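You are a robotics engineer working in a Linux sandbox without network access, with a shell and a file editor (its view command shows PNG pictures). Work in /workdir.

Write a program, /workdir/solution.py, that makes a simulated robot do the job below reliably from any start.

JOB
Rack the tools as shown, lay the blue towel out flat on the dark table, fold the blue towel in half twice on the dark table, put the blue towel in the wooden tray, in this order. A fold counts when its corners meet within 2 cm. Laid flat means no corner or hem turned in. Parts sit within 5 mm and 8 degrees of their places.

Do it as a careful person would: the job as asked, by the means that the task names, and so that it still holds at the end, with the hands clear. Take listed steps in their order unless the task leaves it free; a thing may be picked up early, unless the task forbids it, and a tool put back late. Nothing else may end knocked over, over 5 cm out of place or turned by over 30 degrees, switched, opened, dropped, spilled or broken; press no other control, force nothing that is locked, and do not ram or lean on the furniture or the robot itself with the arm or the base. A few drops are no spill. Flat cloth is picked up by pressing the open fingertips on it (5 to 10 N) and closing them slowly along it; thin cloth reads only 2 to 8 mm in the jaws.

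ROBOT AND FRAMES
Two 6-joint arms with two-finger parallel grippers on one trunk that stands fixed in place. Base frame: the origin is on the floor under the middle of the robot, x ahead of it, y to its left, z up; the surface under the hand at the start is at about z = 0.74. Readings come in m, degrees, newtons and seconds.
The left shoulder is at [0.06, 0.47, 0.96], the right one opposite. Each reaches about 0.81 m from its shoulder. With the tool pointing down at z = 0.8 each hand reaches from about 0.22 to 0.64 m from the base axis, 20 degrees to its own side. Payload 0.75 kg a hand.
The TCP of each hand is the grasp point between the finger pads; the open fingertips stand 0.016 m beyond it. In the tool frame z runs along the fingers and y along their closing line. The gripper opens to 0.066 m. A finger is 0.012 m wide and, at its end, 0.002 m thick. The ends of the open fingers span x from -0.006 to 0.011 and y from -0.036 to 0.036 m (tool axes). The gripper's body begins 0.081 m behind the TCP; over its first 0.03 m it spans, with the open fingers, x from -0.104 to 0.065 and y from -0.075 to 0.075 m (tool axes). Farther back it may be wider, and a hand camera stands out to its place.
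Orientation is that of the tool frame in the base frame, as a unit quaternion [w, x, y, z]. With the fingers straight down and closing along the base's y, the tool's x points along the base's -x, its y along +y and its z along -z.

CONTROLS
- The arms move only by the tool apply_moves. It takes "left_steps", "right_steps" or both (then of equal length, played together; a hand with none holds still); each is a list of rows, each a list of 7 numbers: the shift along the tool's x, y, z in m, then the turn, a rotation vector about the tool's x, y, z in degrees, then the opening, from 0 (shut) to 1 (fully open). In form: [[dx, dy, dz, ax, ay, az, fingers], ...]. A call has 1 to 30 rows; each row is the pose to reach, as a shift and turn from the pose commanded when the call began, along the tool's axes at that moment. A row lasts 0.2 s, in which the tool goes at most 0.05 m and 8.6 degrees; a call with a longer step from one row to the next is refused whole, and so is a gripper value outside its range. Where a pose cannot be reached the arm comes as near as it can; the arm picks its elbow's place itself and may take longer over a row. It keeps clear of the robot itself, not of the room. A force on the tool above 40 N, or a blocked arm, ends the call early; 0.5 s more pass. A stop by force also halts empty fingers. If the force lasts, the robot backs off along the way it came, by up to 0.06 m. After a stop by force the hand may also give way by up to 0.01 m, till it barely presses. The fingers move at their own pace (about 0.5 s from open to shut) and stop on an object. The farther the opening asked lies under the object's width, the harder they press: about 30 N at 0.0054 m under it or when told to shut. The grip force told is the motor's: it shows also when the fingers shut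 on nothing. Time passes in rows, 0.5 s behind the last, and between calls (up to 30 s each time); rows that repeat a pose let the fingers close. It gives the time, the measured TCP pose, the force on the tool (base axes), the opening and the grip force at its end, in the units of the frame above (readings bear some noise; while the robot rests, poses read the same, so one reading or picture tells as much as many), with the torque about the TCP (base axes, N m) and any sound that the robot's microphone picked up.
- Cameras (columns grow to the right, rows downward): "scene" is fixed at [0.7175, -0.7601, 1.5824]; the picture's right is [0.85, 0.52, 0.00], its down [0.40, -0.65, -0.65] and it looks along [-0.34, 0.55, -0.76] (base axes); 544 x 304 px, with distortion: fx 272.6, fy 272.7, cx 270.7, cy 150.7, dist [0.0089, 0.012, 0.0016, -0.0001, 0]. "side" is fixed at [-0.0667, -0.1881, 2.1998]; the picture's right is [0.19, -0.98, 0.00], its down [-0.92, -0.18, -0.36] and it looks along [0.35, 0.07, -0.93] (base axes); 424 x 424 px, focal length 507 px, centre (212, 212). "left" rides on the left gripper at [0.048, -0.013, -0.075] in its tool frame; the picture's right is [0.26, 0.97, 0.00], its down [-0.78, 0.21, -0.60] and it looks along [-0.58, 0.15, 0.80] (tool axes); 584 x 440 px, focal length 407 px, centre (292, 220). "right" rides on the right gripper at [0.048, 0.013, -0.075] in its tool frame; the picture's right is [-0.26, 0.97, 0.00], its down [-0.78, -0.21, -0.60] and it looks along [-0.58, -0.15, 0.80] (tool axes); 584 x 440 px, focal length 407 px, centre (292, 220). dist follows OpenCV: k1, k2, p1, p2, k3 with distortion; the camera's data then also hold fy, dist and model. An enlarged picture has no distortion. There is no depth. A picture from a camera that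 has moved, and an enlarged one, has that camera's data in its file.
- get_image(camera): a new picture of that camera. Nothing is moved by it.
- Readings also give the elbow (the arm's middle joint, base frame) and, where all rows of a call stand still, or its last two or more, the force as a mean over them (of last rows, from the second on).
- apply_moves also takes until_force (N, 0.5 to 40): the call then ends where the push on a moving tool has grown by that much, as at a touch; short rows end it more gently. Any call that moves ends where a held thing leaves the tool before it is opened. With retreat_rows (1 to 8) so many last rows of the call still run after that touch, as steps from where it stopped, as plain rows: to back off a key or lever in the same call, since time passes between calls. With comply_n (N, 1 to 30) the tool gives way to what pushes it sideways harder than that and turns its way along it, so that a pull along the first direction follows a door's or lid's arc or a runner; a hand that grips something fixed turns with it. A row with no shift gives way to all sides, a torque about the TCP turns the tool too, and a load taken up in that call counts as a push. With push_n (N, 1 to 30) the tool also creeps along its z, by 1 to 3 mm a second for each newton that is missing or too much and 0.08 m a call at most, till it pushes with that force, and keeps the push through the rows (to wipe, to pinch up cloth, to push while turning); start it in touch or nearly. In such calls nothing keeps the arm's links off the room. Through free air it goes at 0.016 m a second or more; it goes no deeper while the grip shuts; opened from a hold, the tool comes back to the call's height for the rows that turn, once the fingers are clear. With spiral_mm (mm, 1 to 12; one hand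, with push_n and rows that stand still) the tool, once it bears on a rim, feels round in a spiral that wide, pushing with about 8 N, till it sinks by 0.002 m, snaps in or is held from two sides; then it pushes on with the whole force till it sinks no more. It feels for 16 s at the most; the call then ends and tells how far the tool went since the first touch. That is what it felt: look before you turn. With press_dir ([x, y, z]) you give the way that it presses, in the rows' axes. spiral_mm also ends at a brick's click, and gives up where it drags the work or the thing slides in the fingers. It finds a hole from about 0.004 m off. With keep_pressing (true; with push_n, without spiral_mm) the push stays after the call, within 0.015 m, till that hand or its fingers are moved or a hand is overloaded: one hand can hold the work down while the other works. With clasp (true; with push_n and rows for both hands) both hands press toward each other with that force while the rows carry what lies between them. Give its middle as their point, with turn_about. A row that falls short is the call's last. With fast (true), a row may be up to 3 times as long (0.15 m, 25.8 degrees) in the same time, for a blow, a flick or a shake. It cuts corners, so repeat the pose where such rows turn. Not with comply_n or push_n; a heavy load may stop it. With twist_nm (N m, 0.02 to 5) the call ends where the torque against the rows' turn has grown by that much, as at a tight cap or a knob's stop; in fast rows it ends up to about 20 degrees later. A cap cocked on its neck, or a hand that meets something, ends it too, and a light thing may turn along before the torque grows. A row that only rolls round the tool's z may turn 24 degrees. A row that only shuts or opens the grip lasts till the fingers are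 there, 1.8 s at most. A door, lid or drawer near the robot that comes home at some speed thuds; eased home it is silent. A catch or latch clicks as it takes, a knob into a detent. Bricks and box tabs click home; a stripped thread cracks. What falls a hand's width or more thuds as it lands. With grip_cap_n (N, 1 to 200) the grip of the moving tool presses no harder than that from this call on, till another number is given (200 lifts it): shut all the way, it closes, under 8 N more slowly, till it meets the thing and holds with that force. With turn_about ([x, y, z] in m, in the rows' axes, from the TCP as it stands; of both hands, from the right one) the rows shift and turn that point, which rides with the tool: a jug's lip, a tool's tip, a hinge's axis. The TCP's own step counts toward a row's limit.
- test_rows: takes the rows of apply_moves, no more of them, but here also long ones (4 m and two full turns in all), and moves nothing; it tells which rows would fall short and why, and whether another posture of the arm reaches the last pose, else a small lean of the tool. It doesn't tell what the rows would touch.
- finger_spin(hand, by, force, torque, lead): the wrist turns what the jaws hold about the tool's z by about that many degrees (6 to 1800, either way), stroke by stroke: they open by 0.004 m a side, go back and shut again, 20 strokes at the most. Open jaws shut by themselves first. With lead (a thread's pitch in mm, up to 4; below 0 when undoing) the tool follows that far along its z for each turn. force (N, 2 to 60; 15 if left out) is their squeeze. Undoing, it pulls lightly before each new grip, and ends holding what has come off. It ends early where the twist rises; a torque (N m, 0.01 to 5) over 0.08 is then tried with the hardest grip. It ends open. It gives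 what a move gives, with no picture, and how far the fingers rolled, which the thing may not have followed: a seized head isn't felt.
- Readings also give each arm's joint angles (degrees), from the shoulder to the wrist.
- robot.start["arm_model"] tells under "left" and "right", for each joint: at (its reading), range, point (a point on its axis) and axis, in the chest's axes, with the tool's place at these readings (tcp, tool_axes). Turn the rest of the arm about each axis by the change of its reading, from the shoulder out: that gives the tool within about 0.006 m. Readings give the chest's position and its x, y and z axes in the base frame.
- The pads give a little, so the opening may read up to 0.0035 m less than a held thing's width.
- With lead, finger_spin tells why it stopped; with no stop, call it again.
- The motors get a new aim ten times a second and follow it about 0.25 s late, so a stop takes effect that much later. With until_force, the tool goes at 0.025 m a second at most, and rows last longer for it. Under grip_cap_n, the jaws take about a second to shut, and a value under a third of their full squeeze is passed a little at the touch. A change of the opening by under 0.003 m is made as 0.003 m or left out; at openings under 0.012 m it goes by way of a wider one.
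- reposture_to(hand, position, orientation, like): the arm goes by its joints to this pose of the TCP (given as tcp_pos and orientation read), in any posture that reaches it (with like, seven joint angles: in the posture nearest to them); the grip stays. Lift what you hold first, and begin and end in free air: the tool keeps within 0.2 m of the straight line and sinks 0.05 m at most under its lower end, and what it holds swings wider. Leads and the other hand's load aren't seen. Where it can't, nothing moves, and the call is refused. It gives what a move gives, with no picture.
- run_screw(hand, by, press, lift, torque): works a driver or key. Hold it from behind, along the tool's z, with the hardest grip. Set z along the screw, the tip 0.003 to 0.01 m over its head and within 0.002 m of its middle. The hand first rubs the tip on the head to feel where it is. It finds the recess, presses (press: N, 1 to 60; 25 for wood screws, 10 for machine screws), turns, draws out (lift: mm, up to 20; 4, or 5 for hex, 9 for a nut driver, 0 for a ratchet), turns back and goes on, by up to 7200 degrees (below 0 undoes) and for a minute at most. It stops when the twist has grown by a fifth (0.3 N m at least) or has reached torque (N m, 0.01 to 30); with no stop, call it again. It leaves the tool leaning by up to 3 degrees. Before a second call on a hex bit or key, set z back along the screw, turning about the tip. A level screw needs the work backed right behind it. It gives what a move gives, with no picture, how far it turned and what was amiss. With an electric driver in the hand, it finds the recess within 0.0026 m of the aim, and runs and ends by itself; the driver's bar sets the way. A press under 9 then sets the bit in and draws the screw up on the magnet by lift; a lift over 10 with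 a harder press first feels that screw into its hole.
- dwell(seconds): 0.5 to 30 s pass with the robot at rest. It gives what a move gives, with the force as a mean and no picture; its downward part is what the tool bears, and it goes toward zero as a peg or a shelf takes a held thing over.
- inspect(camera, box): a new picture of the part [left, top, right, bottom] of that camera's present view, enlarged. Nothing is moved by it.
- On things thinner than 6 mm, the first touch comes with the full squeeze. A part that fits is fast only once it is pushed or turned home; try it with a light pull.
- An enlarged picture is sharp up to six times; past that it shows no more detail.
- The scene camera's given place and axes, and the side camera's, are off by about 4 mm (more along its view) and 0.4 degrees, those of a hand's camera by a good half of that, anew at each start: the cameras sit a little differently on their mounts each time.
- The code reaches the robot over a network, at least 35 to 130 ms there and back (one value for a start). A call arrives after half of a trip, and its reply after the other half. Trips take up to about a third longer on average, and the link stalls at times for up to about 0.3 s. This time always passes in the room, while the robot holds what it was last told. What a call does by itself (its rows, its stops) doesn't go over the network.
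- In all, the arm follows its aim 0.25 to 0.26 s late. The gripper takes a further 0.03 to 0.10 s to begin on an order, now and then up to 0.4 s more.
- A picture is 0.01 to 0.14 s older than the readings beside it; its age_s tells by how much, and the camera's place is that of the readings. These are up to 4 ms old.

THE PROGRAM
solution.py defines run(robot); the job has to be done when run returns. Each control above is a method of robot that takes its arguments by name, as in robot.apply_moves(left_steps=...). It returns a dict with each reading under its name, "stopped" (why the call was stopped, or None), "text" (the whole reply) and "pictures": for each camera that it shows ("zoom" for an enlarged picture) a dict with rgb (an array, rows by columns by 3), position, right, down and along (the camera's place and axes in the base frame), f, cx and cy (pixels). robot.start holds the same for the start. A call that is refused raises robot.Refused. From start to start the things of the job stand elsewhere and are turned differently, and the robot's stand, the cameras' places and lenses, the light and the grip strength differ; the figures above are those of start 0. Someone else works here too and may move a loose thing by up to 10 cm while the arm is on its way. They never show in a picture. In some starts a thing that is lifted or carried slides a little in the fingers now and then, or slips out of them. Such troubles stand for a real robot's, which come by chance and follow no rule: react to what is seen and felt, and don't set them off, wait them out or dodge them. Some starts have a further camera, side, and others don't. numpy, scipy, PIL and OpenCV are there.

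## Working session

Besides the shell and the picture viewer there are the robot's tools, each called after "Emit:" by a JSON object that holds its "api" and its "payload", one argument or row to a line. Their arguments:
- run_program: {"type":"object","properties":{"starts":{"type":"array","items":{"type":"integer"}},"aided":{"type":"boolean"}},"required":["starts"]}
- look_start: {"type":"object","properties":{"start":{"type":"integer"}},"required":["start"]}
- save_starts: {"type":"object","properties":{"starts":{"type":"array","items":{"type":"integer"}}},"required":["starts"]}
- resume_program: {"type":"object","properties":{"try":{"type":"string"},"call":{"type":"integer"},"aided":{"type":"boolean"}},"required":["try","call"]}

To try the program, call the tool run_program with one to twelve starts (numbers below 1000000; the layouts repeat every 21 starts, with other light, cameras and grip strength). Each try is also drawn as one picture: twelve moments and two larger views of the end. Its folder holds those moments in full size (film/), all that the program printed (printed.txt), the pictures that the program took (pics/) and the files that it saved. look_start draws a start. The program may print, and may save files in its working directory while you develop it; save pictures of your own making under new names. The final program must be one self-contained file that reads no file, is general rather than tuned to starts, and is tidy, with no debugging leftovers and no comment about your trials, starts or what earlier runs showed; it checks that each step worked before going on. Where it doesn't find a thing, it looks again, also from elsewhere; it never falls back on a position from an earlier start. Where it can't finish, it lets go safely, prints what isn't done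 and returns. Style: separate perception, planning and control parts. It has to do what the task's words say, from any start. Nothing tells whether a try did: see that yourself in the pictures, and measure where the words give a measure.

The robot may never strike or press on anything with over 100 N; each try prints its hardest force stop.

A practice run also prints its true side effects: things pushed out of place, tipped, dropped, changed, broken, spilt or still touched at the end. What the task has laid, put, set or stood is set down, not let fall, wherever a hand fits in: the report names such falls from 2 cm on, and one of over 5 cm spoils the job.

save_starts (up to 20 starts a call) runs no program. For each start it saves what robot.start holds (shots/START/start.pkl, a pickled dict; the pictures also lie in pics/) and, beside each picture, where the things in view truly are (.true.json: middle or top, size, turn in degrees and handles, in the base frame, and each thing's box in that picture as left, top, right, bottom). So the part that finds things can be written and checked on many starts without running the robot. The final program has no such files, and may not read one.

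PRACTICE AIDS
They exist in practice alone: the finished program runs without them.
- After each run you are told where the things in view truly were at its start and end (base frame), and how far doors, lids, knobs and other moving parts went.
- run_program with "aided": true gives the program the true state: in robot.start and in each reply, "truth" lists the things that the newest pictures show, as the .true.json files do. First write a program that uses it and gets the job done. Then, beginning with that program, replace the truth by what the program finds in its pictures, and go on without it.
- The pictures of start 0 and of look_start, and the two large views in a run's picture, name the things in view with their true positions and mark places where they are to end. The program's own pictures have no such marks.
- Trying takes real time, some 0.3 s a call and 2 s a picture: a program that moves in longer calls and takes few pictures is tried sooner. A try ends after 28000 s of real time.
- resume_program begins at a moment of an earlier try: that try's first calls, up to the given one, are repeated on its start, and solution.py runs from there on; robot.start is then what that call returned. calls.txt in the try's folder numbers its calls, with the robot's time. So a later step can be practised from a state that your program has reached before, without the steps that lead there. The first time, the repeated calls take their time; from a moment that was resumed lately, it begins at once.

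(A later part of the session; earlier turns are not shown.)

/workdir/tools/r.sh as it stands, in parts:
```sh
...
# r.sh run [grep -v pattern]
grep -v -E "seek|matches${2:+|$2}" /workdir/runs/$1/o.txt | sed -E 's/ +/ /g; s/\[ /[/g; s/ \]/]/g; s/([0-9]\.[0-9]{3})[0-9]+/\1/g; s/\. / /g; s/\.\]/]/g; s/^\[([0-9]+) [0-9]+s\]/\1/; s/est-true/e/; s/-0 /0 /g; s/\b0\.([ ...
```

```bash
cd /workdir; sed -n '/spoon/,$p' runs/071_start129/o.txt | awk '/FAIL/{exit} {print}' | awk '$1+0>=0' | tail -62 | head -52 | cut -c1-170; sed -n '/class Racking/,$p' src/q_rack.py
```

```text
[204 242s]   miss [-1.  -0.7  0.3] [ 0.   0.1 -0.1] F [-4. -1. -0.] 
[205 242s]   miss [ 2.2 -0.5  1.8] [ 0.  -0.1  0. ] F [-4. -0.  0.] 
[206 244s]   miss [ 0.9 -0.4  0.1] [ 0.  -0.1  0. ] F [11. -0. -1.] 
[207 245s]   miss [ 0.8 -0.4  0.7] [ 0.  -0.1  0. ] F [ 8. -1. -1.] 
[208 246s]   miss [-0.5 -0.3  0.1] [ 0.  -0.1  0.1] F [11. -1. -1.] 
[209 246s] above [-0.1 -1.2] foot 0.775 tilt 0
[210 247s]   miss [-1.   0.5 21.8] [-0.1  0.  -0.1] F [ 1. -1.  1.] push 0
[211 248s]   miss [ 0.2  0.4 18.2] [-0.1 -0.1 -0. ] F [1. 0. 1.] push 1
[212 249s]   miss [-0.3  0.4 14.6] [ 0.  0. -0.] F [-0. -0.  3.] push 1
[213 250s]   miss [ 0.4  0.4 10.4] [-0.1 -0.1 -0. ] F [ 1. -0.  2.] push 1
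[214 251s]   miss [-0.5  0.5  5.5] [0.  0.  0.1] F [ 2. -0.  2.] push 0
[215 252s]   miss [-0.2  0.2  0.7] [ 0.1  0.1 -0.1] F [-1.  0.  3.] push 0
[216 253s]   miss [2.7 0.6 0.6] [ 0.1 -0.8 -0.1] F [3. 0. 8.] push 4
[217 254s]   miss [3.3 0.5 0.6] [ 0.1 -0.9 -0.1] F [6. 0. 5.] eased
[218 254s] in 0.6 False [ 1.7 -2.5] foot 0.748 tilt 2
[221 258s] check 0.80 [ 1.3 -0.   0. ] est-true [ 9.8 -2.5  0. ] tilt 0.0/0 SEAT [ 0.8 -0.7] foot 0.748 tilt 0
[221 258s] == RACK spoon left 0.0 5.7 tilt 6
[223 262s] sight spoon 0.71 [0.4144 2.9774 0.    ]
[225 264s] sight spoon 0.65 [-0.0299  1.0672  0.    ]
[226 264s]   miss [0.3 0.4 0.1] [ 0.1  0.1 -0.4] F [ 1. -1.  2.] 
[227 266s]   miss [0.7 0.4 0.5] [-0.  -0.2  0.2] F [ 1. -1.  2.] 
[228 266s]   miss [-0.7 -0.1 11.6] [-0.2  0.2 -0. ] F [ 1. -1.  1.] push 0
[229 268s]   miss [-0.8  0.2  6.2] [-0.3  0.2  0.2] F [ 0. -1.  2.] push 0
[230 268s]   miss [-1.7  1.2  0.8] [0.5 0.4 0.1] F [-0.  0.  2.] push 0
[233 271s] gripped 0.0048 fit 0.34 [ 0.4 -0.  -1.3] est-true [ 9.3  4.5 -0.5] tilt 0.0/0
[238 281s] stand 0.16 9 [1.3 1.4 0. ] est-true [10.2 -1.5  0.5] tilt 0.0/0
[240 282s] stand 0.00 9 [1.9 0.2 0. ] est-true [10.9 -2.7  0.5] tilt 0.0/0
[241 284s]   miss [-1.   0.2 -0.7] [-0.1  0.1 -0. ] F [-4.  1.  1.] 
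[242 284s]   miss [-0.9  0.2 -0.7] [0.1 0.3 0. ] F [-8.  1.  1.] 
[243 285s]   miss [ 2.1 -0.4 -0.1] [-0.  -0.2 -0. ] F [-10.   2.  -1.] 
[244 286s]   miss [-0.9  0.5 -1.6] [0.1 0.2 0. ] F [12. -2. -2.] 
[245 287s]   miss [ 0.9 -0.5  1.6] [-0.1 -0.1  0.1] F [-0.  0. -3.] 
[246 288s]   miss [-1.3 -0.  -1.7] [-0.   0.2 -0.1] F [11. -2. -2.] 
[247 288s] above [5.6 0.7] foot 0.785 tilt 3 yaw -1
[248 290s]   miss [ 0.  -0.4  7.2] [-0.1 -0.3 -0.1] F [ 0. -0.  2.] push 2
[249 291s]   miss [-0.3 -0.5  3. ] [-0.1  0.  -0.1] F [-10.   2.   2.] push 1
[250 292s]   miss [ 1.5 -0.5  2.2] [-0.  -0.2  0.2] F [-12.   2.   8.] push 4
[251 293s]   miss [ 1.6 -0.4  2.1] [ 0.1 -0.2  0.3] F [-7.  2. 10.] push 6
[252 294s]   miss [ 2.  -0.5  2. ] [ 0.1 -0.2  0.4] F [-12.   3.   4.] eased
[253 294s] in 2.0 False [ 7. -2.] foot 0.779 tilt 2 yaw 0
[257 299s] stand 0.71 16 [-0.3 -0.7  0. ] est-true [ 8.7 -3.6  0.5] tilt 0.0/0
[257 299s] check 1.06 [ 6.7 -2.2  0. ] est-true [ 8.7 -4.5 -0.5] tilt 0.0/0 SEAT [ 7. -2.] foot 0.779 tilt 0 yaw 0
[259 304s] stand 1.19 42 [-0.1  0.7  0. ] est-true [ 8.6 -2.9  0.5] tilt 0.0/0
[259 304s] check 0.88 [ 6.6 -2.7  0. ] est-true [ 9.  -4.1 -0.5] tilt 0.0/0 SEAT [ 7. -2.] foot 0.779 tilt 0 yaw 0
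[263 309s] seek spoon (np.float64(0.23), array([0.579 , 0.4837, 0.74  ]))
[263 309s] seek spoon (np.float64(0.27), array([0.7153, 0.2077, 0.74  ]))
[265 316s] seek spoon (np.float64(0.32), array([0.6962, 0.4146, 0.74  ]))
[269 325s] seek spoon (np.float64(0.24), array([0.7181, 0.3639, 0.74  ]))
[269 325s] seek spoon (np.float64(0.26), array([0.7134, 0.2062, 0.74  ]))
[271 333s] seek spoon (np.float64(0.32), array([0.6952, 0.4132, 0.74  ]))
[275 342s] seek spoon (np.float64(0.2), array([0.7053, 0.3531, 0.74  ]))
[275 342s] seek spoon (np.float64(0.2), array([0.7053, 0.3531, 0.74  ]))
class Racking:
    """Brings the parts to their seats one by one."""

    def __init__(self, body, things):
        self.body, self.arms, self.planners = body, body.arms, body.planners
        self.things, self.poses = things, things.poses
        self.racked = []
        self.rests = {}
        self.hold = self.watch_box = None

    def note_rests(self):
        """Each hand is to wait where it is now while the other one works."""
        self.rests = {hand: arm.command for hand, arm in self.arms.items()}

    def check_grip(self, hand, name):
        if not 0.55 * PARTS[name].width < self.arms[hand].width < PARTS[name].width + 0.006:
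            raise Slip

    def hover(self, hand, tool, opening):
        self.body.travel({hand: self.body.models[hand].inverse(tool)}, hold=2, grips={hand: opening}, gap=0.02,
                         opening=max(opening, self.arms[hand].width))

    def rise(self, hand, height):
        """Go plumb up, as far as the joints allow of this height."""
        arm = self.arms[hand]
        ease = arm.model.ease(arm.model.straight(arm.joints, raised(arm.pose, height)))
        self.body.steer({hand: raised(arm.pose, height * np.cumprod(ease[1:] > min(ease[0], 0.0) - 1.0).mean())})

    def sight(self, name, view, shift):
        """Note the standing thing's place afresh from this view."""
        found = align_standing(SHAPES[name], self.poses[name], [view], shift)
        note('sight', name, round(found.fit, 2), (found.pose.p - self.poses[name].p) * 1e3)  #DEV
        if found.fit < min(LEAST_FIT[name], 0.3):
            raise Slip
        self.things.put(name, found.pose)

    def look_past(self, hold, update=True):
        """A view from the hand, with its part marked as blocking it; first see how that lies in the fingers now."""
        self.check_grip(hold.hand, hold.name)
        view = self.body.look(hold.hand)
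        if update and PARTS[hold.name].free_axis == 2:
            was = hold.held  #DEV
            hold.update(view)
            now = hold.held; note('held', hold.log, *(() if now is was else (((now.p + now.R @ hold.pivot - was.p - was.R @ hold.pivot) * 1e3).round(1), to_rotvec(now.R @ was.R.T).round(1), told(self.body, hold.name, within(view.tool, now)))))  #DEV
        self.planners[hold.hand].load = load_of(hold.name, hold.held)
        view.hide(outline_of(hold.shape, within(view.tool, hold.held)), 3)
        return view

    def pick(self, name, move):
        """Take the part from where it stands, and lift it."""
        hand, part, arm = move.hand, PARTS[name], self.arms[move.hand]

        def grasp():
            return tool_for(name, self.poses[name], move.held, move.spin)

        self.hover(hand, raised(grasp(), HOVER + 0.01), opening_for(name, PICK_SPARE))
        self.sight(name, self.body.look(hand), 0.004)
        entry = TIP_LENGTH - (move.held.p + move.held.R @ part.pivot)[2] + SHAPES[name].height - part.pivot[2] + 0.002
        self.body.steer({hand: raised(grasp(), entry + 0.016)})
        self.sight(name, self.body.look(hand), 0.002)
        self.body.home_in(hand, raised(grasp(), entry), (arm.width - part.width) / 4)
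        if self.body.sink(hand, grasp(), 4.5)[0] > 0.004:
            self.rise(hand, HOVER)
            raise Slip
        self.body.set_grips({hand: part.width + 0.002}, grip_cap_n=NO_CAP)
        self.body.set_grips({hand: 0.0})
        self.check_grip(hand, name)
        held = relative(arm.pose, self.poses[name])
        hold = self.hold = Hold(name, move, Pose(held.p - [0.0, (held.p + held.R @ part.pivot)[1], 0.0], held.R), self.poses[name], self.body.look(hand))
        note('gripped %.4f fit %.2f' % (arm.width, hold.seen.fit), ((hold.seen.pose.p + hold.seen.pose.R @ part.pivot - hold.held.p - hold.held.R @ part.pivot) * 1e3).round(1), told(self.body, name, within(arm.pose, hold.held)))  #DEV
        self.things.forget(name)
        if name == "spoon":
            self.body.room.solids.setdefault("spoon rest", [Solid(hold.origin.p, TABLE_Z + REST_TOP, (0.05, 0.016), bearing(hold.origin.R[:, 0]))])
        self.rise(hand, HOVER)
        self.look_past(hold)

    def move_stand(self, pose):
        """Note a new place of the stand, with what is in it."""
        before = self.poses["stand"]
        for name in ["stand"] + self.racked:
            self.things.put(name, within(pose, relative(before, self.poses[name])))

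    def follow_stand(self, view):
        """Note the stand's place afresh if the view shows it clearly. Returns False if it is plainly not there."""
        for name in self.racked:
            view.hide(outline_of(SHAPES[name], self.poses[name]), 3)
        shown = view.sees(outline_of(SHAPES["stand"], self.poses["stand"])).sum()
        found = align_standing(SHAPES["stand"], self.poses["stand"], [view], 0.0012)
        note('stand %.2f %d' % (found.fit, shown), ((found.pose.p - self.poses['stand'].p) * 1e3).round(1), told(self.body, 'stand', found.pose))  #DEV
        if found.fit > 0.6 and shown > 15:
            self.move_stand(found.pose)
        return found.fit > 0.3 or shown < 60

    def find_stand(self):
        """Look for the stand round its last place."""
        group = {name: self.poses[name] for name in ["stand"] + self.racked}
        for name in self.racked:
            self.things.forget(name)
        found = self.things.relocate("stand", group["stand"].p, 0.16 * bool(self.racked)) and self.poses["stand"]
        self.poses.update(group)
        self.move_stand(found or group["stand"])

    def side_view(self, name):
        """An enlarged view of the part's seat from the idle hand; None if that cannot see it."""
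        hand, rim = OTHER[self.hold.hand], raised(seat_of(name, self.poses), PARTS[name].depth).p
        if self.watch_box is None:
            view = self.things.view_of(rim, 0.26, 55.0, hands=[hand], subject=below(name) + ("stand",))
            if view is None:
                return None
            self.watch_box = view.box_round(rim + 0.01 * UP, 0.06)
        view = self.body.look(hand, self.watch_box)
        for other in set(self.racked) - set(below(name)):
            if length((self.poses[other].p - view.pose.p)[:2]) < length((rim - view.pose.p)[:2]):
                view.hide(outline_of(SHAPES[other], self.poses[other]), 3)
        return view

    def back_off(self, hold, on_rim):
        """Lift a part that does not go in. Returns whether it was seen how far off it stood, and its hold put right by that."""
        name, arm, part = hold.name, self.arms[hold.hand], PARTS[hold.name]
        tool, touching = arm.pose, on_rim and part.free_axis == 2 and self.side_view(name)
        seat = seat_of(name, self.poses)
        self.rise(hold.hand, seat.p[2] + part.depth + 0.033 - within(tool, hold.held).p[2])
        self.look_past(hold)
        if not touching:
            return False
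        clear = self.side_view(name)
        clear.hide(outline_of(hold.shape, within(arm.pose, hold.held)), 6)
        support = align_end(SHAPES[part.support], self.poses[part.support], clear, top=True)
        skew = seat_of(name, {part.support: support.pose}).p - seat.p
        expected = within(tool, hold.held)
        hide_edges_of(touching, clear)
        foot = align_end(hold.shape, Pose(at_height(expected.p + skew, seat.p[2] + part.depth), expected.R), touching, top=False)
        note('SIDE %.2f %.2f' % (support.fit, foot.fit), 'skew', (skew * 1e3).round(1), 'off', ((foot.pose.p - skew - seat.p) * 1e3).round(1), 'was', ((expected.p - seat.p) * 1e3).round(1))  #DEV
        if min(support.fit, foot.fit) < 0.28:
            return False
        hold.held = relative(tool, Pose(foot.pose.p - skew, expected.R))
        return True

    def insert(self, hold):
        """Bring the held part over its seat, and down into it. Returns whether it has gone home."""
        name, hand, part = hold.name, hold.hand, PARTS[hold.name]

        def home(shift=(0.0, 0.0)):
            seat = seat_of(name, self.poses)
            return tool_for(name, Pose(seat.p + at_height(shift, 0.0), seat.R), hold.held, spin)

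        for _ in range(3):
            spin = placing_spin(self.planners[hand], name, seat_of(name, self.poses), hold.held)[0]
            self.hover(hand, raised(home(), part.depth + 0.033), 0.0)
            if self.follow_stand(self.look_past(hold)):
                break
            self.find_stand()
        self.body.steer({hand: raised(home(), part.depth + 0.018)})
        self.follow_stand(self.look_past(hold, update=False))
        seen, self.watch_box = True, None
        for count, shift in enumerate(SEAT_SEARCH):
            shift = shift * (0.3 if seen else 1.0) * (count > seen)
            self.body.home_in(hand, raised(home(shift), part.depth), 0.0008)
            self.check_grip(hand, name)
            self.body.look(hand); note('above', offset(self.body, name))  #DEV
            left, click = self.body.sink(hand, home(shift), 4.0 + 3.0 * count * part.clicks + 2.0 * (part.free_axis != 2), 0.01)
            if part.clicks and not click and left < 0.6 * part.depth:
                left, click = self.body.sink(hand, home(shift), min(18.0 + 5.0 * count, 28.0), 0.008)
            self.body.look(hand); note('in %.1f' % (left * 1e3), click, offset(self.body, name))  #DEV
            if click or (not part.clicks and left < 0.45 * min(part.depth, 0.011)):
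                return True
            seen = self.back_off(hold, abs(left - part.depth) < 0.005)
        return False

    def put_back(self, hold):
        """Stand the held part where it was taken from."""
        tool = tool_for(hold.name, hold.origin, hold.held, hold.spin)
        self.stand_back(OTHER[hold.hand])
        self.hover(hold.hand, raised(tool, HOVER), 0.0)
        self.body.steer({hold.hand: raised(tool, 0.008)})
        self.body.sink(hold.hand, tool, 3.0, 0.02)
        self.body.set_grips({hold.hand: PARTS[hold.name].width + 0.003}, 4)
        self.let_go(hold)
        self.things.put(hold.name, hold.origin)

    def has_lost_part(self):
        return self.hold is not None and self.arms[self.hold.hand].width < 0.3 * PARTS[self.hold.name].width

    def free_hand(self):
        """If a part is still in the fingers, put it back."""
        if self.has_lost_part():
            self.let_go(self.hold)
        elif self.hold is not None:
            self.put_back(self.hold)

    def stand_back(self, hand):
        if np.abs(self.arms[hand].command - self.rests[hand]).max() > 2.0:
            self.body.travel({hand: self.rests[hand]})

    def let_go(self, hold):
        self.planners[hold.hand].load, self.hold = np.zeros((0, 4)), None
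        self.body.set_grips({hold.hand: opening_for(hold.name, 0.005)})
        self.rise(hold.hand, HOVER + 0.01)

    def is_seated(self, name, hand):
        """Whether the part shows at its seat, from where the hand is or else from a better place."""
        self.things.put(name, seat_of(name, self.poses))
        self.racked.append(name)
        for pitch in (None, 10.0, 25.0)[PARTS[name].free_axis != 2:]:
            view = self.body.look(hand) if pitch is None else self.things.view_of(self.poses[name].p, 0.24, pitch)
            if view is None:
                continue
            shown = Slice(SHAPES[name], TABLE_Z + STAND_TOP - self.poses[name].p[2], 1.0)
            found = align_standing(shown, self.poses[name], [view], 0.002)
            if pitch is not None:
                self.follow_stand(view)
            off = found.pose.p - seat_of(name, self.poses).p
            note('check %.2f' % found.fit, (off @ self.poses['stand'].R * 1e3).round(1), told(self.body, name, found.pose), 'SEAT', seated(self.body, name))  #DEV
            if found.fit > 0.8 * LEAST_FIT[name] and length(off) < 0.006:
                self.things.put(name, found.pose)
                return True
        self.racked.remove(name)
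        return False

    def try_move(self, name, move):
        """Whether the part is in its seat after this move."""
        note('== RACK', name, move.hand, move.spin, round(move.cost, 1), 'tilt %.0f' % np.degrees(np.arccos(-move.held.R[2, 2])))  #DEV
        try:
            self.stand_back(OTHER[move.hand])
            self.pick(name, move)
            if self.insert(self.hold):
                self.let_go(self.hold)
                return self.is_seated(name, move.hand)
        except (Slip, Trouble):
            note('SLIP', traceback.format_exc().split('\n')[-5].strip(), self.arms[move.hand].width, self.body.robot.truth.get(NAMES[name]))  #DEV
            if self.hold is None and self.arms[move.hand].grip == 0:
                self.body.set_grips({move.hand: MAX_OPENING})
                self.rise(move.hand, HOVER)
        over_seat = length((self.arms[move.hand].pose.p - seat_of(name, self.poses).p)[:2]) < 0.04
        may_have_fallen_in = self.has_lost_part() and over_seat and not PARTS[name].clicks
        self.free_hand()
        return may_have_fallen_in and self.is_seated(name, move.hand)

    def rack(self, name):
        """Bring the part to its seat."""
        for _ in range(5):
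            if name not in self.poses and self.things.search([name], []):
                raise Trouble("the %s is not found" % name)
            move = plan_move(self.planners, name, self.poses[name], seat_of(name, self.poses))
            if move and self.try_move(name, move):
                return
            self.things.relocate(name, self.poses[name].p if name in self.poses else self.arms[move.hand].pose.p)
        raise Trouble("the %s cannot be brought to its place" % name)
```

```bash
cd /workdir; grep -h -A0 "check .*SEAT" runs/07[01]_*/o.txt | grep yaw | sed -E 's/est-true.*SEAT/SEAT/' | cut -c1-100; sed -n '/def relocate/,/^    def [a-z_]*(/p' src/p_survey.py; for s in 125 130 132 133; do echo == $s; grep -E "MAP|covers|hung|hems" runs/071_start$s/o.txt | sed -E 's/ +/ /g' | grep -v hems | cut -c1-190 | sed -n '2,16p'; done; cd tools; rm -f ../view/a.png; python top.py 5 0.0016 0.24 071_start125:m418,m434,m480,m526,m572,m618,m727,m772 071_start130:m388,m404,m450 071_start132:m342,m358,m405,m453 071_start133:m732,m794 071_start134:m424,m472 071_start135:m455 2>&1 | tail -3
```

```text
[257 300s] check 0.66 [-2.5 -1.8  0. ] SEAT [-0.3 -1.4] foot 0.779 tilt 0 yaw 0
[249 283s] check 1.06 [3.7 1.  0. ] SEAT [5.3 0.9] foot 0.779 tilt 0 yaw -1
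[281 325s] check 1.18 [-0.2  2.3  0. ] SEAT [-1.2  2.2] foot 0.779 tilt 0 yaw 0
[271 308s] check 1.14 [-0.5  0.9  0. ] SEAT [1.5 2.7] foot 0.779 tilt 0 yaw 1
[265 324s] check 1.15 [-0.1 -1.4  0. ] SEAT [ 1.4 -1.2] foot 0.779 tilt 0 yaw 1
[350 424s] check 0.98 [ 2. -0.  0.] SEAT [1.9 0. ] foot 0.779 tilt 0 yaw 0
[317 427s] check 1.14 [2.1 0.9 0. ] SEAT [3.5 2. ] foot 0.779 tilt 0 yaw 0
[368 388s] check 1.07 [ 0.6 -1.   0. ] SEAT [2.5 0.7] foot 0.779 tilt 0 yaw 0
[274 313s] check 1.18 [1.1 0.9 0. ] SEAT [ 1.7 -0.1] foot 0.779 tilt 0 yaw 0
[284 316s] check 1.08 [0.1 2.4 0. ] SEAT [2.2 2. ] foot 0.779 tilt 0 yaw 0
[264 296s] check 0.78 [ 0.7 -1.5  0. ] SEAT [ 2.8 -0.4] foot 0.779 tilt 0 yaw 0
[277 305s] check 1.12 [-0.6  2.1  0. ] SEAT [0.6 2.2] foot 0.779 tilt 0 yaw -1
[273 319s] check 1.16 [0.7 1.  0. ] SEAT [2.1 0.4] foot 0.779 tilt 0 yaw -1
[279 332s] check 0.68 [ 1.6 -1.   0. ] SEAT [-10.1  -1.9] foot 0.779 tilt 0 yaw 1
[252 297s] check 0.80 [ 1.7 -2.3  0. ] SEAT [2.9 0.1] foot 0.779 tilt 0 yaw 0
[269 308s] check 1.12 [1.9 1.6 0. ] SEAT [3.1 1.1] foot 0.779 tilt 0 yaw 0
[291 330s] check 1.14 [0.5 0.4 0. ] SEAT [2.2 0. ] foot 0.779 tilt 0 yaw -1
[257 299s] check 1.06 [ 6.7 -2.2  0. ] SEAT [ 7. -2.] foot 0.779 tilt 0 yaw 0
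[259 304s] check 0.88 [ 6.6 -2.7  0. ] SEAT [ 7. -2.] foot 0.779 tilt 0 yaw 0
[249 285s] check 1.20 [ 1.9 -1.3  0. ] SEAT [ 2.  -1.6] foot 0.779 tilt 0 yaw 0
[293 333s] check 1.20 [-1.1  1.9  0. ] SEAT [-0.4  2. ] foot 0.779 tilt 0 yaw -1
[241 268s] check 1.16 [1.4 0.7 0. ] SEAT [2.1 0. ] foot 0.779 tilt 0 yaw 1
[527 576s] check 0.81 [-1.3 -1.9  0. ] SEAT [ 0.7 -1.6] foot 0.779 tilt 0 yaw 0
[325 373s] check 1.19 [0.7 0.3 0. ] SEAT [1.8 0.4] foot 0.779 tilt 0 yaw 0
[352 401s] check 1.11 [1.  0.9 0. ] SEAT [1.  1.8] foot 0.779 tilt 0 yaw 0
    def relocate(self, name, near, height=0.0):
        """Whether a thing that is not where it was is found again: round this place at first, also on the stand, else anywhere."""
        self.forget(name)
        self.body.room.solids[name] = [Solid(near, TABLE_Z + max(SHAPES[name].height, height), radius=0.1 + SHAPES[name].reach)]
        views = []
        for pitch in (12.0, 28.0):
            view = self.view_of(at_height(near, TABLE_Z), 0.36, pitch, [view.pose.p for view in views])
            views += [view] * (view is not None)
        grounds = [((near[:2] - 0.14, near[:2] + 0.14), TABLE_Z)]
        if name in HOLES and length((self.poses["stand"].p - near)[:2]) < 0.15:
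            rim = self.body.room.solids["stand"][0].rim()
            grounds.append(((rim.min(0), rim.max(0)), TABLE_Z + STAND_TOP))
        return any(self.seek(name, views, *ground) for ground in grounds if views) or not self.search([name], views)


== 125
[356 496s] hung [235 80 827] [208 186 989] [187 -73 795] [ 225 -167 992] open 0.28
[370 525s] MAP 2 share 0.603 misfit 0.1350 un 8.82 [0.384 0.27 ] [np.float64(1.8), np.float64(2.4), np.float64(0.2), np.float64(2.7)] [380 88 743] [515 203 753] [307 -75 741] [ 523 -183 741]
[383 549s] hung 0.6000000000000001 [544 89 887] [585 171 971] [ 603 -162 962] [ 608 -137 768] open 0.19
[386 554s] covers 0.87 of 1653
[418 605s] MAP 3 share 0.872 misfit 0.0898 un 5.80 [0.375 0.2869] [np.float64(0.3), np.float64(0.3), np.float64(1.7)] [456 92 741] [239 179 753] [ 287 -177 741] [ 550 -127 746] open 0.88
[434 632s] MAP 3 share 0.893 misfit 0.0751 un 4.85 [0.3765 0.2835] [np.float64(0.3), np.float64(0.3), np.float64(1.1)] [510 97 741] [303 210 753] [ 297 -151 741] [ 564 -142 746] open 0.89
[446 652s] hung 0.6000000000000001 [583 174 777] [579 170 969] [ 598 -169 962] [ 625 -168 768] open 0.17
[449 657s] covers 1.00 of 1653
[480 705s] MAP 3 share 0.982 misfit 0.0181 un 1.17 [0.381 0.279] [np.float64(0.3), np.float64(0.3), np.float64(1.4)] [554 192 741] [291 174 754] [ 282 -180 741] [ 551 -183 746] open 0.99
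[492 725s] hung 0.6000000000000001 [580 201 771] [589 171 977] [ 605 -164 961] [ 615 -165 770] open 0.14
[495 730s] covers 1.00 of 1653
[526 778s] MAP 3 share 0.997 misfit 0.0197 un 1.27 [0.3829 0.2809] [np.float64(0.3), np.float64(0.3), np.float64(1.5), np.float64(1.9)] [560 189 741] [304 180 750] [ 276 -180 741] [ 548 -186
[538 797s] hung 0.6000000000000001 [610 191 759] [593 177 978] [ 602 -172 961] [ 629 -179 769] open 0.13
[541 802s] covers 1.00 of 1653
[572 849s] MAP 3 share 1.000 misfit 0.0172 un 1.11 [0.3827 0.2815] [np.float64(0.3), np.float64(0.4), np.float64(1.4), np.float64(2.0)] [553 190 741] [296 172 749] [ 283 -186 741] [ 553 -185
== 130
[324 438s] hung [181 144 792] [208 254 986] [251 -33 822] [ 224 -121 993] open 0.29
[342 468s] MAP 4 share 0.596 misfit 0.1378 un 8.98 [0.3807 0.2705] [np.float64(0.4), np.float64(2.5), np.float64(2.0), np.float64(1.1), np.float64(4.3), np.float64(2.6), np.float64(2.3)] [28
[354 489s] hung 0.5900000000000001 [576 233 964] [597 222 768] [637 -93 784] [587 -91 969] open 0.14
[357 494s] covers 1.00 of 1485
[388 543s] MAP 3 share 0.861 misfit 0.0567 un 3.66 [0.3736 0.2798] [np.float64(0.3), np.float64(0.3), np.float64(0.3), np.float64(0.7)] [279 240 741] [542 219 752] [532 -38 745] [ 284 -131 7
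[404 572s] MAP 3 share 0.862 misfit 0.0493 un 3.18 [0.3695 0.2843] [np.float64(0.4), np.float64(0.5), np.float64(0.7), np.float64(1.1)] [291 238 741] [554 221 752] [548 -43 744] [ 304 -132 7
[416 592s] hung 0.5900000000000001 [579 225 966] [614 213 772] [ 627 -127 786] [580 -92 957] open 0.12
[419 597s] covers 1.00 of 1434
[450 644s] MAP 3 share 0.867 misfit 0.0554 un 3.58 [0.3732 0.2814] [np.float64(0.4), np.float64(0.3), np.float64(0.4), np.float64(0.6)] [267 229 741] [531 221 753] [537 -37 743] [ 297 -142 7
[462 665s] hung 0.5900000000000001 [578 229 964] [620 233 775] [ 629 -115 764] [ 578 -112 965] open 0.18
[465 670s] covers 1.00 of 1504
[496 717s] MAP 3 share 0.983 misfit 0.0070 un 0.45 [0.3779 0.2797] [np.float64(0.4), np.float64(0.3), np.float64(0.5)] [274 257 741] [540 246 753] [ 539 -126 741] [ 266 -119 745] open 1.0
[520 750s] hung [207 251 778] [219 242 783] [ 219 -128 772] [ 208 -127 774] open 0.1
[536 774s] MAP 3 share 0.500 misfit 0.0157 un 11.12 [0.3795 0.153 ] [np.float64(0.3), np.float64(0.3), np.float64(0.3), np.float64(0.4), np.float64(4.7)] [289 248 742] [292 246 741] [ 289 -1
[562 825s] hung [ 192 -117 791] [ 205 -104 788] [ 205 -103 785] [ 213 -109 800] open 0.08
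== 132
[278 340s] hung [177 119 806] [218 234 982] [261 -38 811] [ 206 -120 981] open 0.32
[296 368s] MAP 4 share 0.560 misfit 0.1432 un 9.77 [0.3909 0.2552] [np.float64(2.0), np.float64(0.3), np.float64(1.4), np.float64(3.3), np.float64(2.8)] [290 129 741] [523 253 741] [428 -31 
[308 388s] hung 0.6000000000000001 [601 221 964] [600 201 766] [ 568 -126 813] [576 -84 979] open 0.23
[311 393s] covers 0.93 of 1442
[342 440s] MAP 3 share 0.848 misfit 0.0338 un 3.37 [0.3435 0.2775] [np.float64(0.4), np.float64(0.4), np.float64(0.4), np.float64(0.8)] [253 207 741] [526 209 743] [517 -78 741] [257 -94 741
[358 468s] MAP 3 share 0.855 misfit 0.0244 un 3.22 [0.3404 0.2803] [np.float64(0.3), np.float64(0.3), np.float64(0.3), np.float64(1.2)] [267 203 741] [539 210 743] [538 -88 741] [278 -98 741
[371 490s] hung 0.6000000000000001 [594 213 964] [607 209 765] [609 -94 771] [589 -67 974] open 0.1
[374 495s] covers 1.00 of 1257
[405 542s] MAP 3 share 0.867 misfit 0.0184 un 2.95 [0.3385 0.2823] [np.float64(0.4), np.float64(0.3), np.float64(0.3), np.float64(1.1)] [272 210 741] [544 204 743] [530 -93 741] [267 -87 741
[419 564s] hung 0.6000000000000001 [589 217 966] [605 215 766] [ 601 -121 769] [ 602 -102 945] open 0.11
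[422 569s] covers 1.00 of 1400
[453 615s] MAP 3 share 0.872 misfit 0.0267 un 2.84 [0.3404 0.2869] [np.float64(0.9), np.float64(0.3), np.float64(0.3), np.float64(1.3)] [263 214 741] [534 228 743] [549 -95 741] [343 -99 741
[493 691s] hung [215 211 988] [229 109 829] [ 209 -124 945] [203 -39 797] open 0.19
[508 718s] MAP 3 share 0.569 misfit 0.1371 un 9.58 [0.3915 0.2528] [np.float64(0.3), np.float64(2.3), np.float64(2.3), np.float64(1.9), np.float64(1.7)] [515 248 741] [351 105 741] [ 457 -11
[520 738s] hung 0.6000000000000001 [603 225 970] [550 221 815] [ 604 -112 757] [ 602 -124 960] open 0.16
== 133
[553 618s] MAP 2 share 0.214 misfit 0.0746 un 17.47 [0.194 0.1851] [np.float64(2.9), np.float64(0.9), np.float64(1.5), np.float64(3.6), np.float64(2.7), np.float64(1.8), np.float64(1.9)] [ 5
[623 770s] hung [ 212 -236 977] [180 -48 874] [213 128 991] [208 31 798] open 0.25
[638 798s] MAP 3 share 0.575 misfit 0.1968 un 12.70 [0.3744 0.2689] [np.float64(0.4), np.float64(1.6), np.float64(2.1)] [ 504 -274 745] [382 -44 744] [502 123 741] [299 20 741] open 0.6
[668 863s] hung [233 22 812] [214 119 987] [ 206 -104 810] [ 240 -239 977] open 0.21
[684 892s] MAP 3 share 0.562 misfit 0.1156 un 9.73 [0.406 0.23 ] [np.float64(0.4), np.float64(0.4), np.float64(2.1), np.float64(1.2), np.float64(2.6)] [307 -15 743] [515 152 741] [ 317 -101 
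[698 915s] hung 0.51 [508 104 756] [498 89 978] [ 500 -222 974] [ 518 -234 768] open 0.15
[701 920s] covers 0.84 of 1653
[732 967s] MAP 3 share 0.890 misfit 0.0312 un 2.45 [0.3694 0.2811] [np.float64(0.4), np.float64(1.3), np.float64(1.1), np.float64(0.4)] [518 78 750] [272 129 741] [ 265 -237 741] [ 536 -224 
[748 995s] MAP 3 share 0.894 misfit 0.0291 un 2.35 [0.3689 0.2795] [np.float64(0.4), np.float64(0.6), np.float64(1.0), np.float64(0.3)] [538 82 750] [291 136 741] [ 279 -229 741] [ 549 -222 
[760 1016s] hung 0.51 [557 77 778] [510 110 966] [ 510 -215 971] [ 527 -214 762] open 0.18
[763 1020s] covers 0.95 of 1653
[794 1069s] MAP 3 share 0.891 misfit 0.0104 un 2.43 [0.3421 0.2862] [np.float64(0.4), np.float64(0.6), np.float64(0.4), np.float64(1.2), np.float64(1.4)] [534 77 747] [260 75 749] [ 260 -223
[810 1098s] MAP 3 share 0.891 misfit 0.0110 un 2.42 [0.342 0.2859] [np.float64(0.3), np.float64(0.5), np.float64(0.4), np.float64(1.0)] [552 82 745] [278 77 749] [ 277 -220 741] [ 551 -223 7
[823 1118s] hung 0.51 [529 24 796] [492 86 974] [ 508 -222 969] [ 519 -229 762] open 0.14
[826 1123s] covers 0.92 of 1653
```

View /workdir/view/a.png

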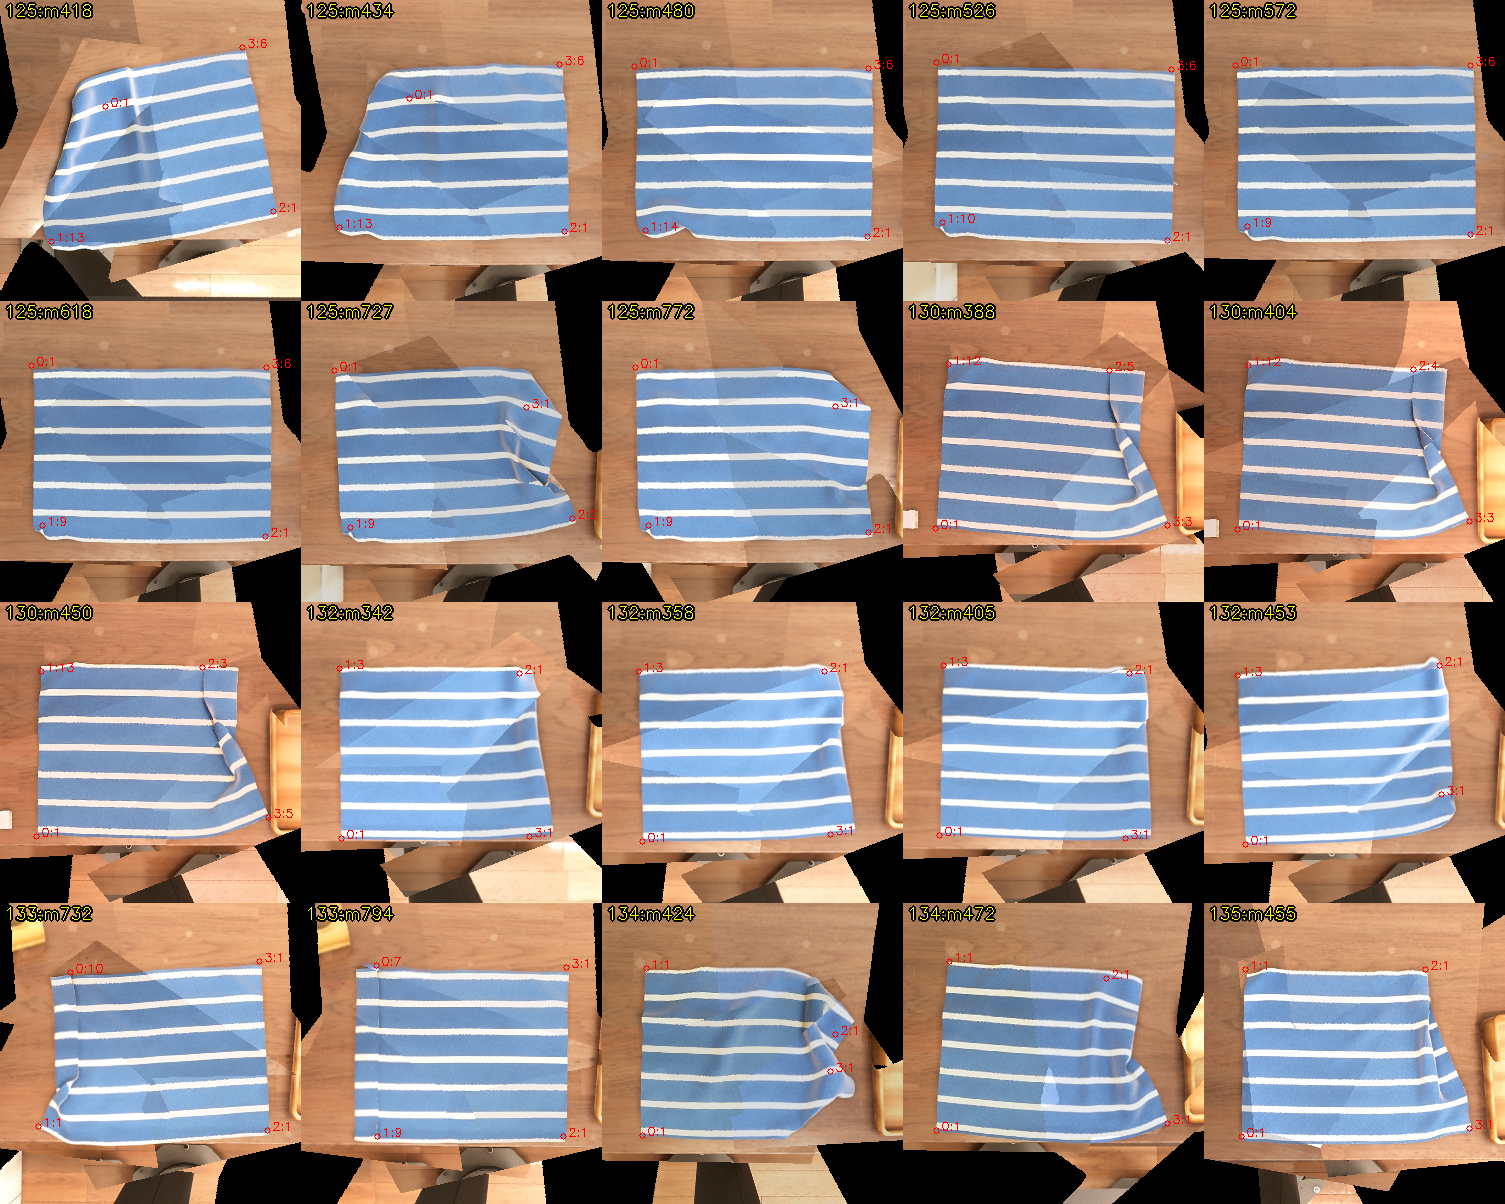

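```bash
cd /workdir; f=$(grep -l "SEAT \[-10.1" runs/07*/o.txt); echo $f; sed -n '/== RACK spoon/,/RACKED/p' $f | grep -v miss | cut -c1-170; grep hems runs/071_start125/o.txt | sed -E 's/np.float64//g; s/array//g' | cut -c1-420 | sed -n '3,5p'; sed -n '/^def align/,/^class Hold/p' src/d_thing_sight.py; sed -n '/^class Hold/,$p' src/*.py | head -50; grep -n "spoon" src/*.py | cut -c1-190
```

```text
runs/071_start125/o.txt
[247 294s] == RACK spoon left 0.0 2.3 tilt 0
[249 299s] sight spoon 0.49 [ 0.4825 -9.6549  0.    ]
[251 300s] sight spoon 0.59 [-0.3351 -4.242   0.    ]
[259 308s] gripped 0.0048 fit 0.39 [ 2.3  0.  -0.6] est-true [ -5.2 -13.4  -0.5] tilt 0.0/0
[263 315s] stand 0.00 5 [0. 0. 0.] est-true [-6.7 -1.6  0.5] tilt 0.0/0
[265 316s] stand 0.00 5 [0. 0. 0.] est-true [-6.7 -1.6  0.5] tilt 0.0/0
[269 320s] above [-7.8 -0.2] foot 0.787 tilt 3 yaw 0
[275 325s] in 1.8 False [-10.1  -1.9] foot 0.779 tilt 1 yaw 1
[279 332s] stand 1.26 42 [0.7 0.4 0. ] est-true [-6.  -1.2  0.5] tilt 0.0/0
[279 332s] check 0.68 [ 1.6 -1.   0. ] est-true [-17.4  -3.9  -0.5] tilt 0.0/0 SEAT [-10.1  -1.9] foot 0.779 tilt 0 yaw 1
[280 332s] RACKED [-0.9 -0. ] foot 0.748 tilt 0 [-0.9 -0. ] foot 0.838 tilt 0 [-0.9 -0. ] foot 0.872 tilt 0 [0.2 1.3] foot 0.748 tilt 0 [-0.3 -0.1] foot 0.748 tilt 0 [-10
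[480 705s] hems [((0.3646695212545204), [(([ 0.2759, -0.186 ]), (0.3375741605302917)), (([0.2761, 0.1788]), 2.0)]), ((0.37030691083413386), [(([0.2874, 0.1785]), 2.0), (([ 0.2759, -0.186 ]), (0.3375741605302917))]), ((0.37751103599023766), [(([ 0.546 , -0.1863]), 2.0), (([0.549 , 0.1904]), (0.3167119490713767))])]
[526 778s] hems [((0.378832261716049), [(([ 0.2698, -0.1854]), (0.2745324799299777)), (([0.28  , 0.1936]), 2.0)]), ((0.35508118151543167), [(([ 0.2698, -0.1854]), (0.2745324799299777)), (([0.2806, 0.1696]), 2.0)]), ((0.37686211492877353), [(([0.2964, 0.1875]), 2.0), (([ 0.2698, -0.1854]), (0.2745324799299777))]), ((0.3762130733244021), [(([ 0.5456, -0.1873]), 2.0), (([0.5529, 0.1883]), (0.34127356420124066))])]
[572 849s] hems [((0.3794520024009763), [(([ 0.2776, -0.1926]), (0.3368053415724153)), (([0.27  , 0.1871]), 2.0)]), ((0.35160551688074315), [(([ 0.2776, -0.1926]), (0.3368053415724153)), (([0.2708, 0.159 ]), 2.0)]), ((0.3753944577204314), [(([0.2868, 0.18  ]), 2.0), (([ 0.2776, -0.1926]), (0.3368053415724153))]), ((0.37769213895027665), [(([ 0.5495, -0.1869]), 2.0), (([0.5459, 0.1901]), (0.42143302041255465))])]
def align(shape, pose, views, spread, about=None):
    """The pose nearby at which the shape fits the views best.

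    spread tells how far it may be shifted along and turned about the axes of a frame, by default the thing's own.
    """
    about, spread = about or pose, np.array(spread, float)
    random = np.random.default_rng(0)
    mean, covariance = np.zeros(6), np.eye(6)

    def moved(steps):
        R = about.R @ from_rotvec(steps[..., 3:] * spread[3:]) @ about.R.T
        return Pose(about.p + (steps[..., :3] * spread[:3]) @ about.R.T + R @ (pose.p - about.p), R @ pose.R)

    for _ in range(5 + 3 * np.count_nonzero(spread)):
        steps = np.vstack([mean, random.multivariate_normal(mean, covariance, 40 * np.count_nonzero(spread))]) * (spread > 0)
        sums, counts = zip(*(edge_support(shape, moved(steps), view) for view in views))
        best = steps[np.argsort(0.002 * (steps ** 2).sum(1) - np.sum(sums, 0) / (sum(counts) + 20.0))[:len(steps) // 6]]
        covariance = 0.25 * covariance + 0.75 * (best - mean).T @ (best - mean) / len(best)
        mean = best.mean(0)
    found = Pose(moved(mean).p, nearest_rotation(moved(mean).R))
    return max((Sighting(choice, fit_of(shape, choice, views)) for choice in (found, pose)), key=lambda sighting: sighting.fit)


def align_standing(shape, pose, views, shift=0.003):
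    return align(shape, pose, views, (shift, shift, 0.0, 0.0, 0.0, 500.0 * shift * np.sign(np.ptp(shape.yaws))))


def align_end(shape, pose, view, top):
    """Where the top or the foot of a standing thing shows in a close view, which may itself be some millimetres off."""
    end = Slice(shape, shape.height - 0.04, shape.height) if top else Slice(shape, 0.0, 0.022)
    return align_standing(end, align(end, pose, [view], (0.004, 0.004, 0.0, 0.0, 0.0, 0.0)).pose, [view], 0.001)


def level_field(views, chart, z):
    """The edges that the views agree on at this height, on the chart."""
    total, weight = np.zeros(chart.shape + (2,), np.float32), np.full(chart.shape, 0.7, np.float32)
    for view in views:
        seen = cv2.erode(view.coverage(chart, z, 0.35).astype(np.uint8), disc(2))
        if seen.any():
            blur = max(0.4 * chart.step * view.K[0, 0] / (view.pose.p[2] - z), 0.6)
            total += edge_field(view.flatten(soft_picture(view, blur), chart, z)) * seen[..., None]
            weight += seen
    return cv2.GaussianBlur(total / weight[..., None], (0, 0), 0.8)


def red_spots(views, chart, z):
    """From 0 to 1: how much each cell looks like a small spot that is redder than wood or copper."""
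    total, weight = np.zeros(chart.shape, np.float32), np.full(chart.shape, 0.3, np.float32)
    for view in views:
        red, green, blue = np.moveaxis(soft_picture(view, 1.0) ** 2, -1, 0)
        tint, seen = view.flatten((red - green - 1.2 * np.abs(green - blue)) / red, chart, z), view.coverage(chart, z, 0.35)
        total += seen * np.clip(8.0 * (tint - np.maximum(masked_blur(tint, seen, 0.01 / chart.step), 0.0)), 0.0, 1.0)
        weight += seen
    return cv2.GaussianBlur(total / weight, (0, 0), 0.002 / chart.step)


def redness(views, point):
    """From 0 to 1: how plainly a red spot shows at the point."""
    chart = Chart.around(point, 0.03, 0.002)
    return min(red_spots(views, chart, point[2])[13:-13, 13:-13].max() / 0.35, 1.0)


def likely_places(shape, views, chart, floor, allowed, count):
    """The poses on this floor, on the allowed cells of the chart, where the shape's level edges show best."""
    edges = shape.level_edges
    half = int(shape.reach / chart.step) + 2
    wide = Chart(chart.low - half * chart.step, chart.place(np.array(chart.shape) - 1 + half), chart.step)
    fields = {z: level_field(views, wide, floor + z) for z in np.unique(edges[:, 2])}
    red = None if shape.red_spot is None else red_spots(views, wide, floor + shape.red_spot[2])
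    best, best_yaw = np.full((2,) + chart.shape, -1.0, np.float32)
    for yaw in np.arange(shape.yaws[0], shape.yaws[1] + 1e-6, np.degrees(2.0 * chart.step / shape.reach)):
        R = turn(2, yaw)[:2, :2]
        cells, code = np.round(edges[:, :2] @ R.T / chart.step).astype(int) + half, normal_code((edges[:, 3:5] @ R.T)[:, ::-1])
        score = np.zeros(chart.shape, np.float32)
        for z, field in fields.items():
            kernel = np.zeros((2 * half + 1,) * 2 + (2,), np.float32)
            np.add.at(kernel, tuple(cells[edges[:, 2] == z].T), code[edges[:, 2] == z])
            score += cv2.matchTemplate(field, kernel, cv2.TM_CCORR)
        if red is not None:
            row, column = np.round(R @ shape.red_spot[:2] / chart.step).astype(int) + half
            score *= red[row:row + chart.shape[0], column:column + chart.shape[1]]
        best_yaw[score > best] = yaw
        best = np.maximum(best, score)
    best *= allowed
    peaks = np.argwhere((best == ndimage.maximum_filter(best, int(0.02 / chart.step))) & (best > 0.4 * best.max()))
    peaks = sorted(peaks, key=lambda cell: -best[tuple(cell)])[:count]
    return [Pose(at_height(chart.place(cell), floor), turn(2, best_yaw[tuple(cell)])) for cell in peaks]


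def nearest_views(shape, pose, views, count=5):
    """The views that show the most of a thing at this pose from the nearest."""
    points = pose.p + shape.edges[::3, :3] @ pose.R.T
    return sorted(views, key=lambda view: -view.sees(points).mean() / length(view.pose.p - pose.p))[:count]


def find(shape, views, low, high, floor, taken):
    """The best sighting of a thing that stands on this floor, between these corners and off the solids that are taken; or None."""
    chart = Chart(low, high, max(0.0015, shape.reach / 45))
    places = chart.places()
    allowed = np.all([np.ones(chart.shape, bool)] + [solid.ground_distance(places) > 0.008 + 0.014 * (shape.red_spot is not None) for solid in taken], 0)
    sightings = [align_standing(shape, pose, nearest_views(shape, pose, views)) for pose in likely_places(shape, views, chart, floor, allowed, 3)]
    if shape.red_spot is not None:
        sightings = [Sighting(pose, fit * redness(views, pose.p + pose.R @ shape.red_spot)) for pose, fit in sightings]
    return max(sightings, key=lambda sighting: sighting.fit, default=None)


def align_held(shape, held, pivot, view, slide):
    """How a thing lies in the fingers, in the tool frame, if it may have slid about so far from there and swung about its pivot."""
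    grip = within(view.tool, Pose(held.p + held.R @ pivot, np.eye(3)))
    found = align(shape, within(view.tool, held), [view], (slide, 0.0, slide, 0.0, 1500.0 * slide, 0.0), grip)
    return Sighting(relative(view.tool, found.pose), found.fit)


def free_width(views):
    """How far to the left the table is seen to run before a wall rises from it."""
    chart = Chart((0.27, 0.55), (0.85, 0.95), 0.004)
    seen = np.any([view.coverage(chart, sine=0.35) for view in views], 0).sum(0)
    ends = (level_field(views, chart, TABLE_Z)[..., 0].sum(0) > 0.1 * (seen + 20)) | (seen < 5)
    return chart.place((0, np.argmax(np.append(ends, True))))[1] - 0.008


def outline_of(shape, pose):
    return pose.p + shape.edges[:, :3] @ pose.R.T


def solids_of(shape, pose):
    yaw = bearing(pose.R[:, 0])
    return [Solid(pose.p + pose.R @ (x, y, 0.0), pose.p[2] + top, (a, b), yaw, radius) for x, y, a, b, radius, top in shape.blocks]


class Hold:
    """A part in a hand. Its pose in the tool frame follows the changes that the hand's pictures show."""

    def __init__(self, name, move, held, origin, view):
        self.name, self.hand, self.spin, self.held, self.origin = name, move.hand, move.spin, held, origin
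        self.shape, self.pivot = SHAPES[name], PARTS[name].pivot
        self.seen = align_held(self.shape, held, self.pivot, view, 0.0015)

    def update(self, view):
        before = self.seen.pose
        unmoved = fit_of(self.shape, within(view.tool, before), [view])
        starts = [(0.0, 0.001)] + [(drop, 0.003) for drop in (0.0, 0.007, 0.014, 0.021) if unmoved < 0.75 * self.seen.fit]
        found = max((align_held(self.shape, Pose(before.p - drop * view.tool.R[2], before.R), self.pivot, view, slide) for drop, slide in starts),
                    key=lambda found: found.fit)
        self.log = '%.2f %.2f %.2f' % (self.seen.fit, unmoved, found.fit)  #DEV
        if found.fit > max(unmoved + 0.12, 0.7 * self.seen.fit):
            R = found.pose.R @ before.R.T
            self.held, self.seen = within(Pose(found.pose.p - R @ before.p, R), self.held), found


class Racking:
    """Brings the parts to their seats one by one."""

    def __init__(self, body, things):
        self.body, self.arms, self.planners = body, body.arms, body.planners
        self.things, self.poses = things, things.poses
        self.racked = []
        self.rests = {}
        self.hold = self.watch_box = None

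    def note_rests(self):
        """Each hand is to wait where it is now while the other one works."""
        self.rests = {hand: arm.command for hand, arm in self.arms.items()}

    def check_grip(self, hand, name):
        if not 0.55 * PARTS[name].width < self.arms[hand].width < PARTS[name].width + 0.006:
            raise Slip

    def hover(self, hand, tool, opening):
        self.body.travel({hand: self.body.models[hand].inverse(tool)}, hold=2, grips={hand: opening}, gap=0.02,
                         opening=max(opening, self.arms[hand].width))

    def rise(self, hand, height):
        """Go plumb up, as far as the joints allow of this height."""
        arm = self.arms[hand]
        ease = arm.model.ease(arm.model.straight(arm.joints, raised(arm.pose, height)))
        self.body.steer({hand: raised(arm.pose, height * np.cumprod(ease[1:] > min(ease[0], 0.0) - 1.0).mean())})

    def sight(self, name, view, shift):
        """Note the standing thing's place afresh from this view."""
src/c_things.py:105:    "spoon": Shape(np.vstack([line((-0.079, y, REST_TOP + 0.0025), (0.061, y, REST_TOP + 0.0025)) for y in (-0.003, 0.003)]
src/i_rack_plan.py:15:    "spoon": Part((0.004, 0.0, SHAFT_Z), (0.011,), SHAFT_WIDTH, 0, "stand", FORK_SADDLE - REST_TOP, FORK_TOP - FORK_SADDLE, False),
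src/i_rack_plan.py:29:    place = HOLES[name][:2] if name in HOLES else (0.0, FORK_Y if name == "spoon" else 0.0)
src/p_survey.py:34:LEAST_FIT = dict(dict.fromkeys(SHAPES, 0.5), stand=0.7, strainer=0.42, spoon=0.28)
src/q_rack.py:100:        if name == "spoon":
src/q_rack.py:101:            self.body.room.solids.setdefault("spoon rest", [Solid(hold.origin.p, TABLE_Z + REST_TOP, (0.05, 0.016), bearing(hold.origin.R[:, 0]))])
```

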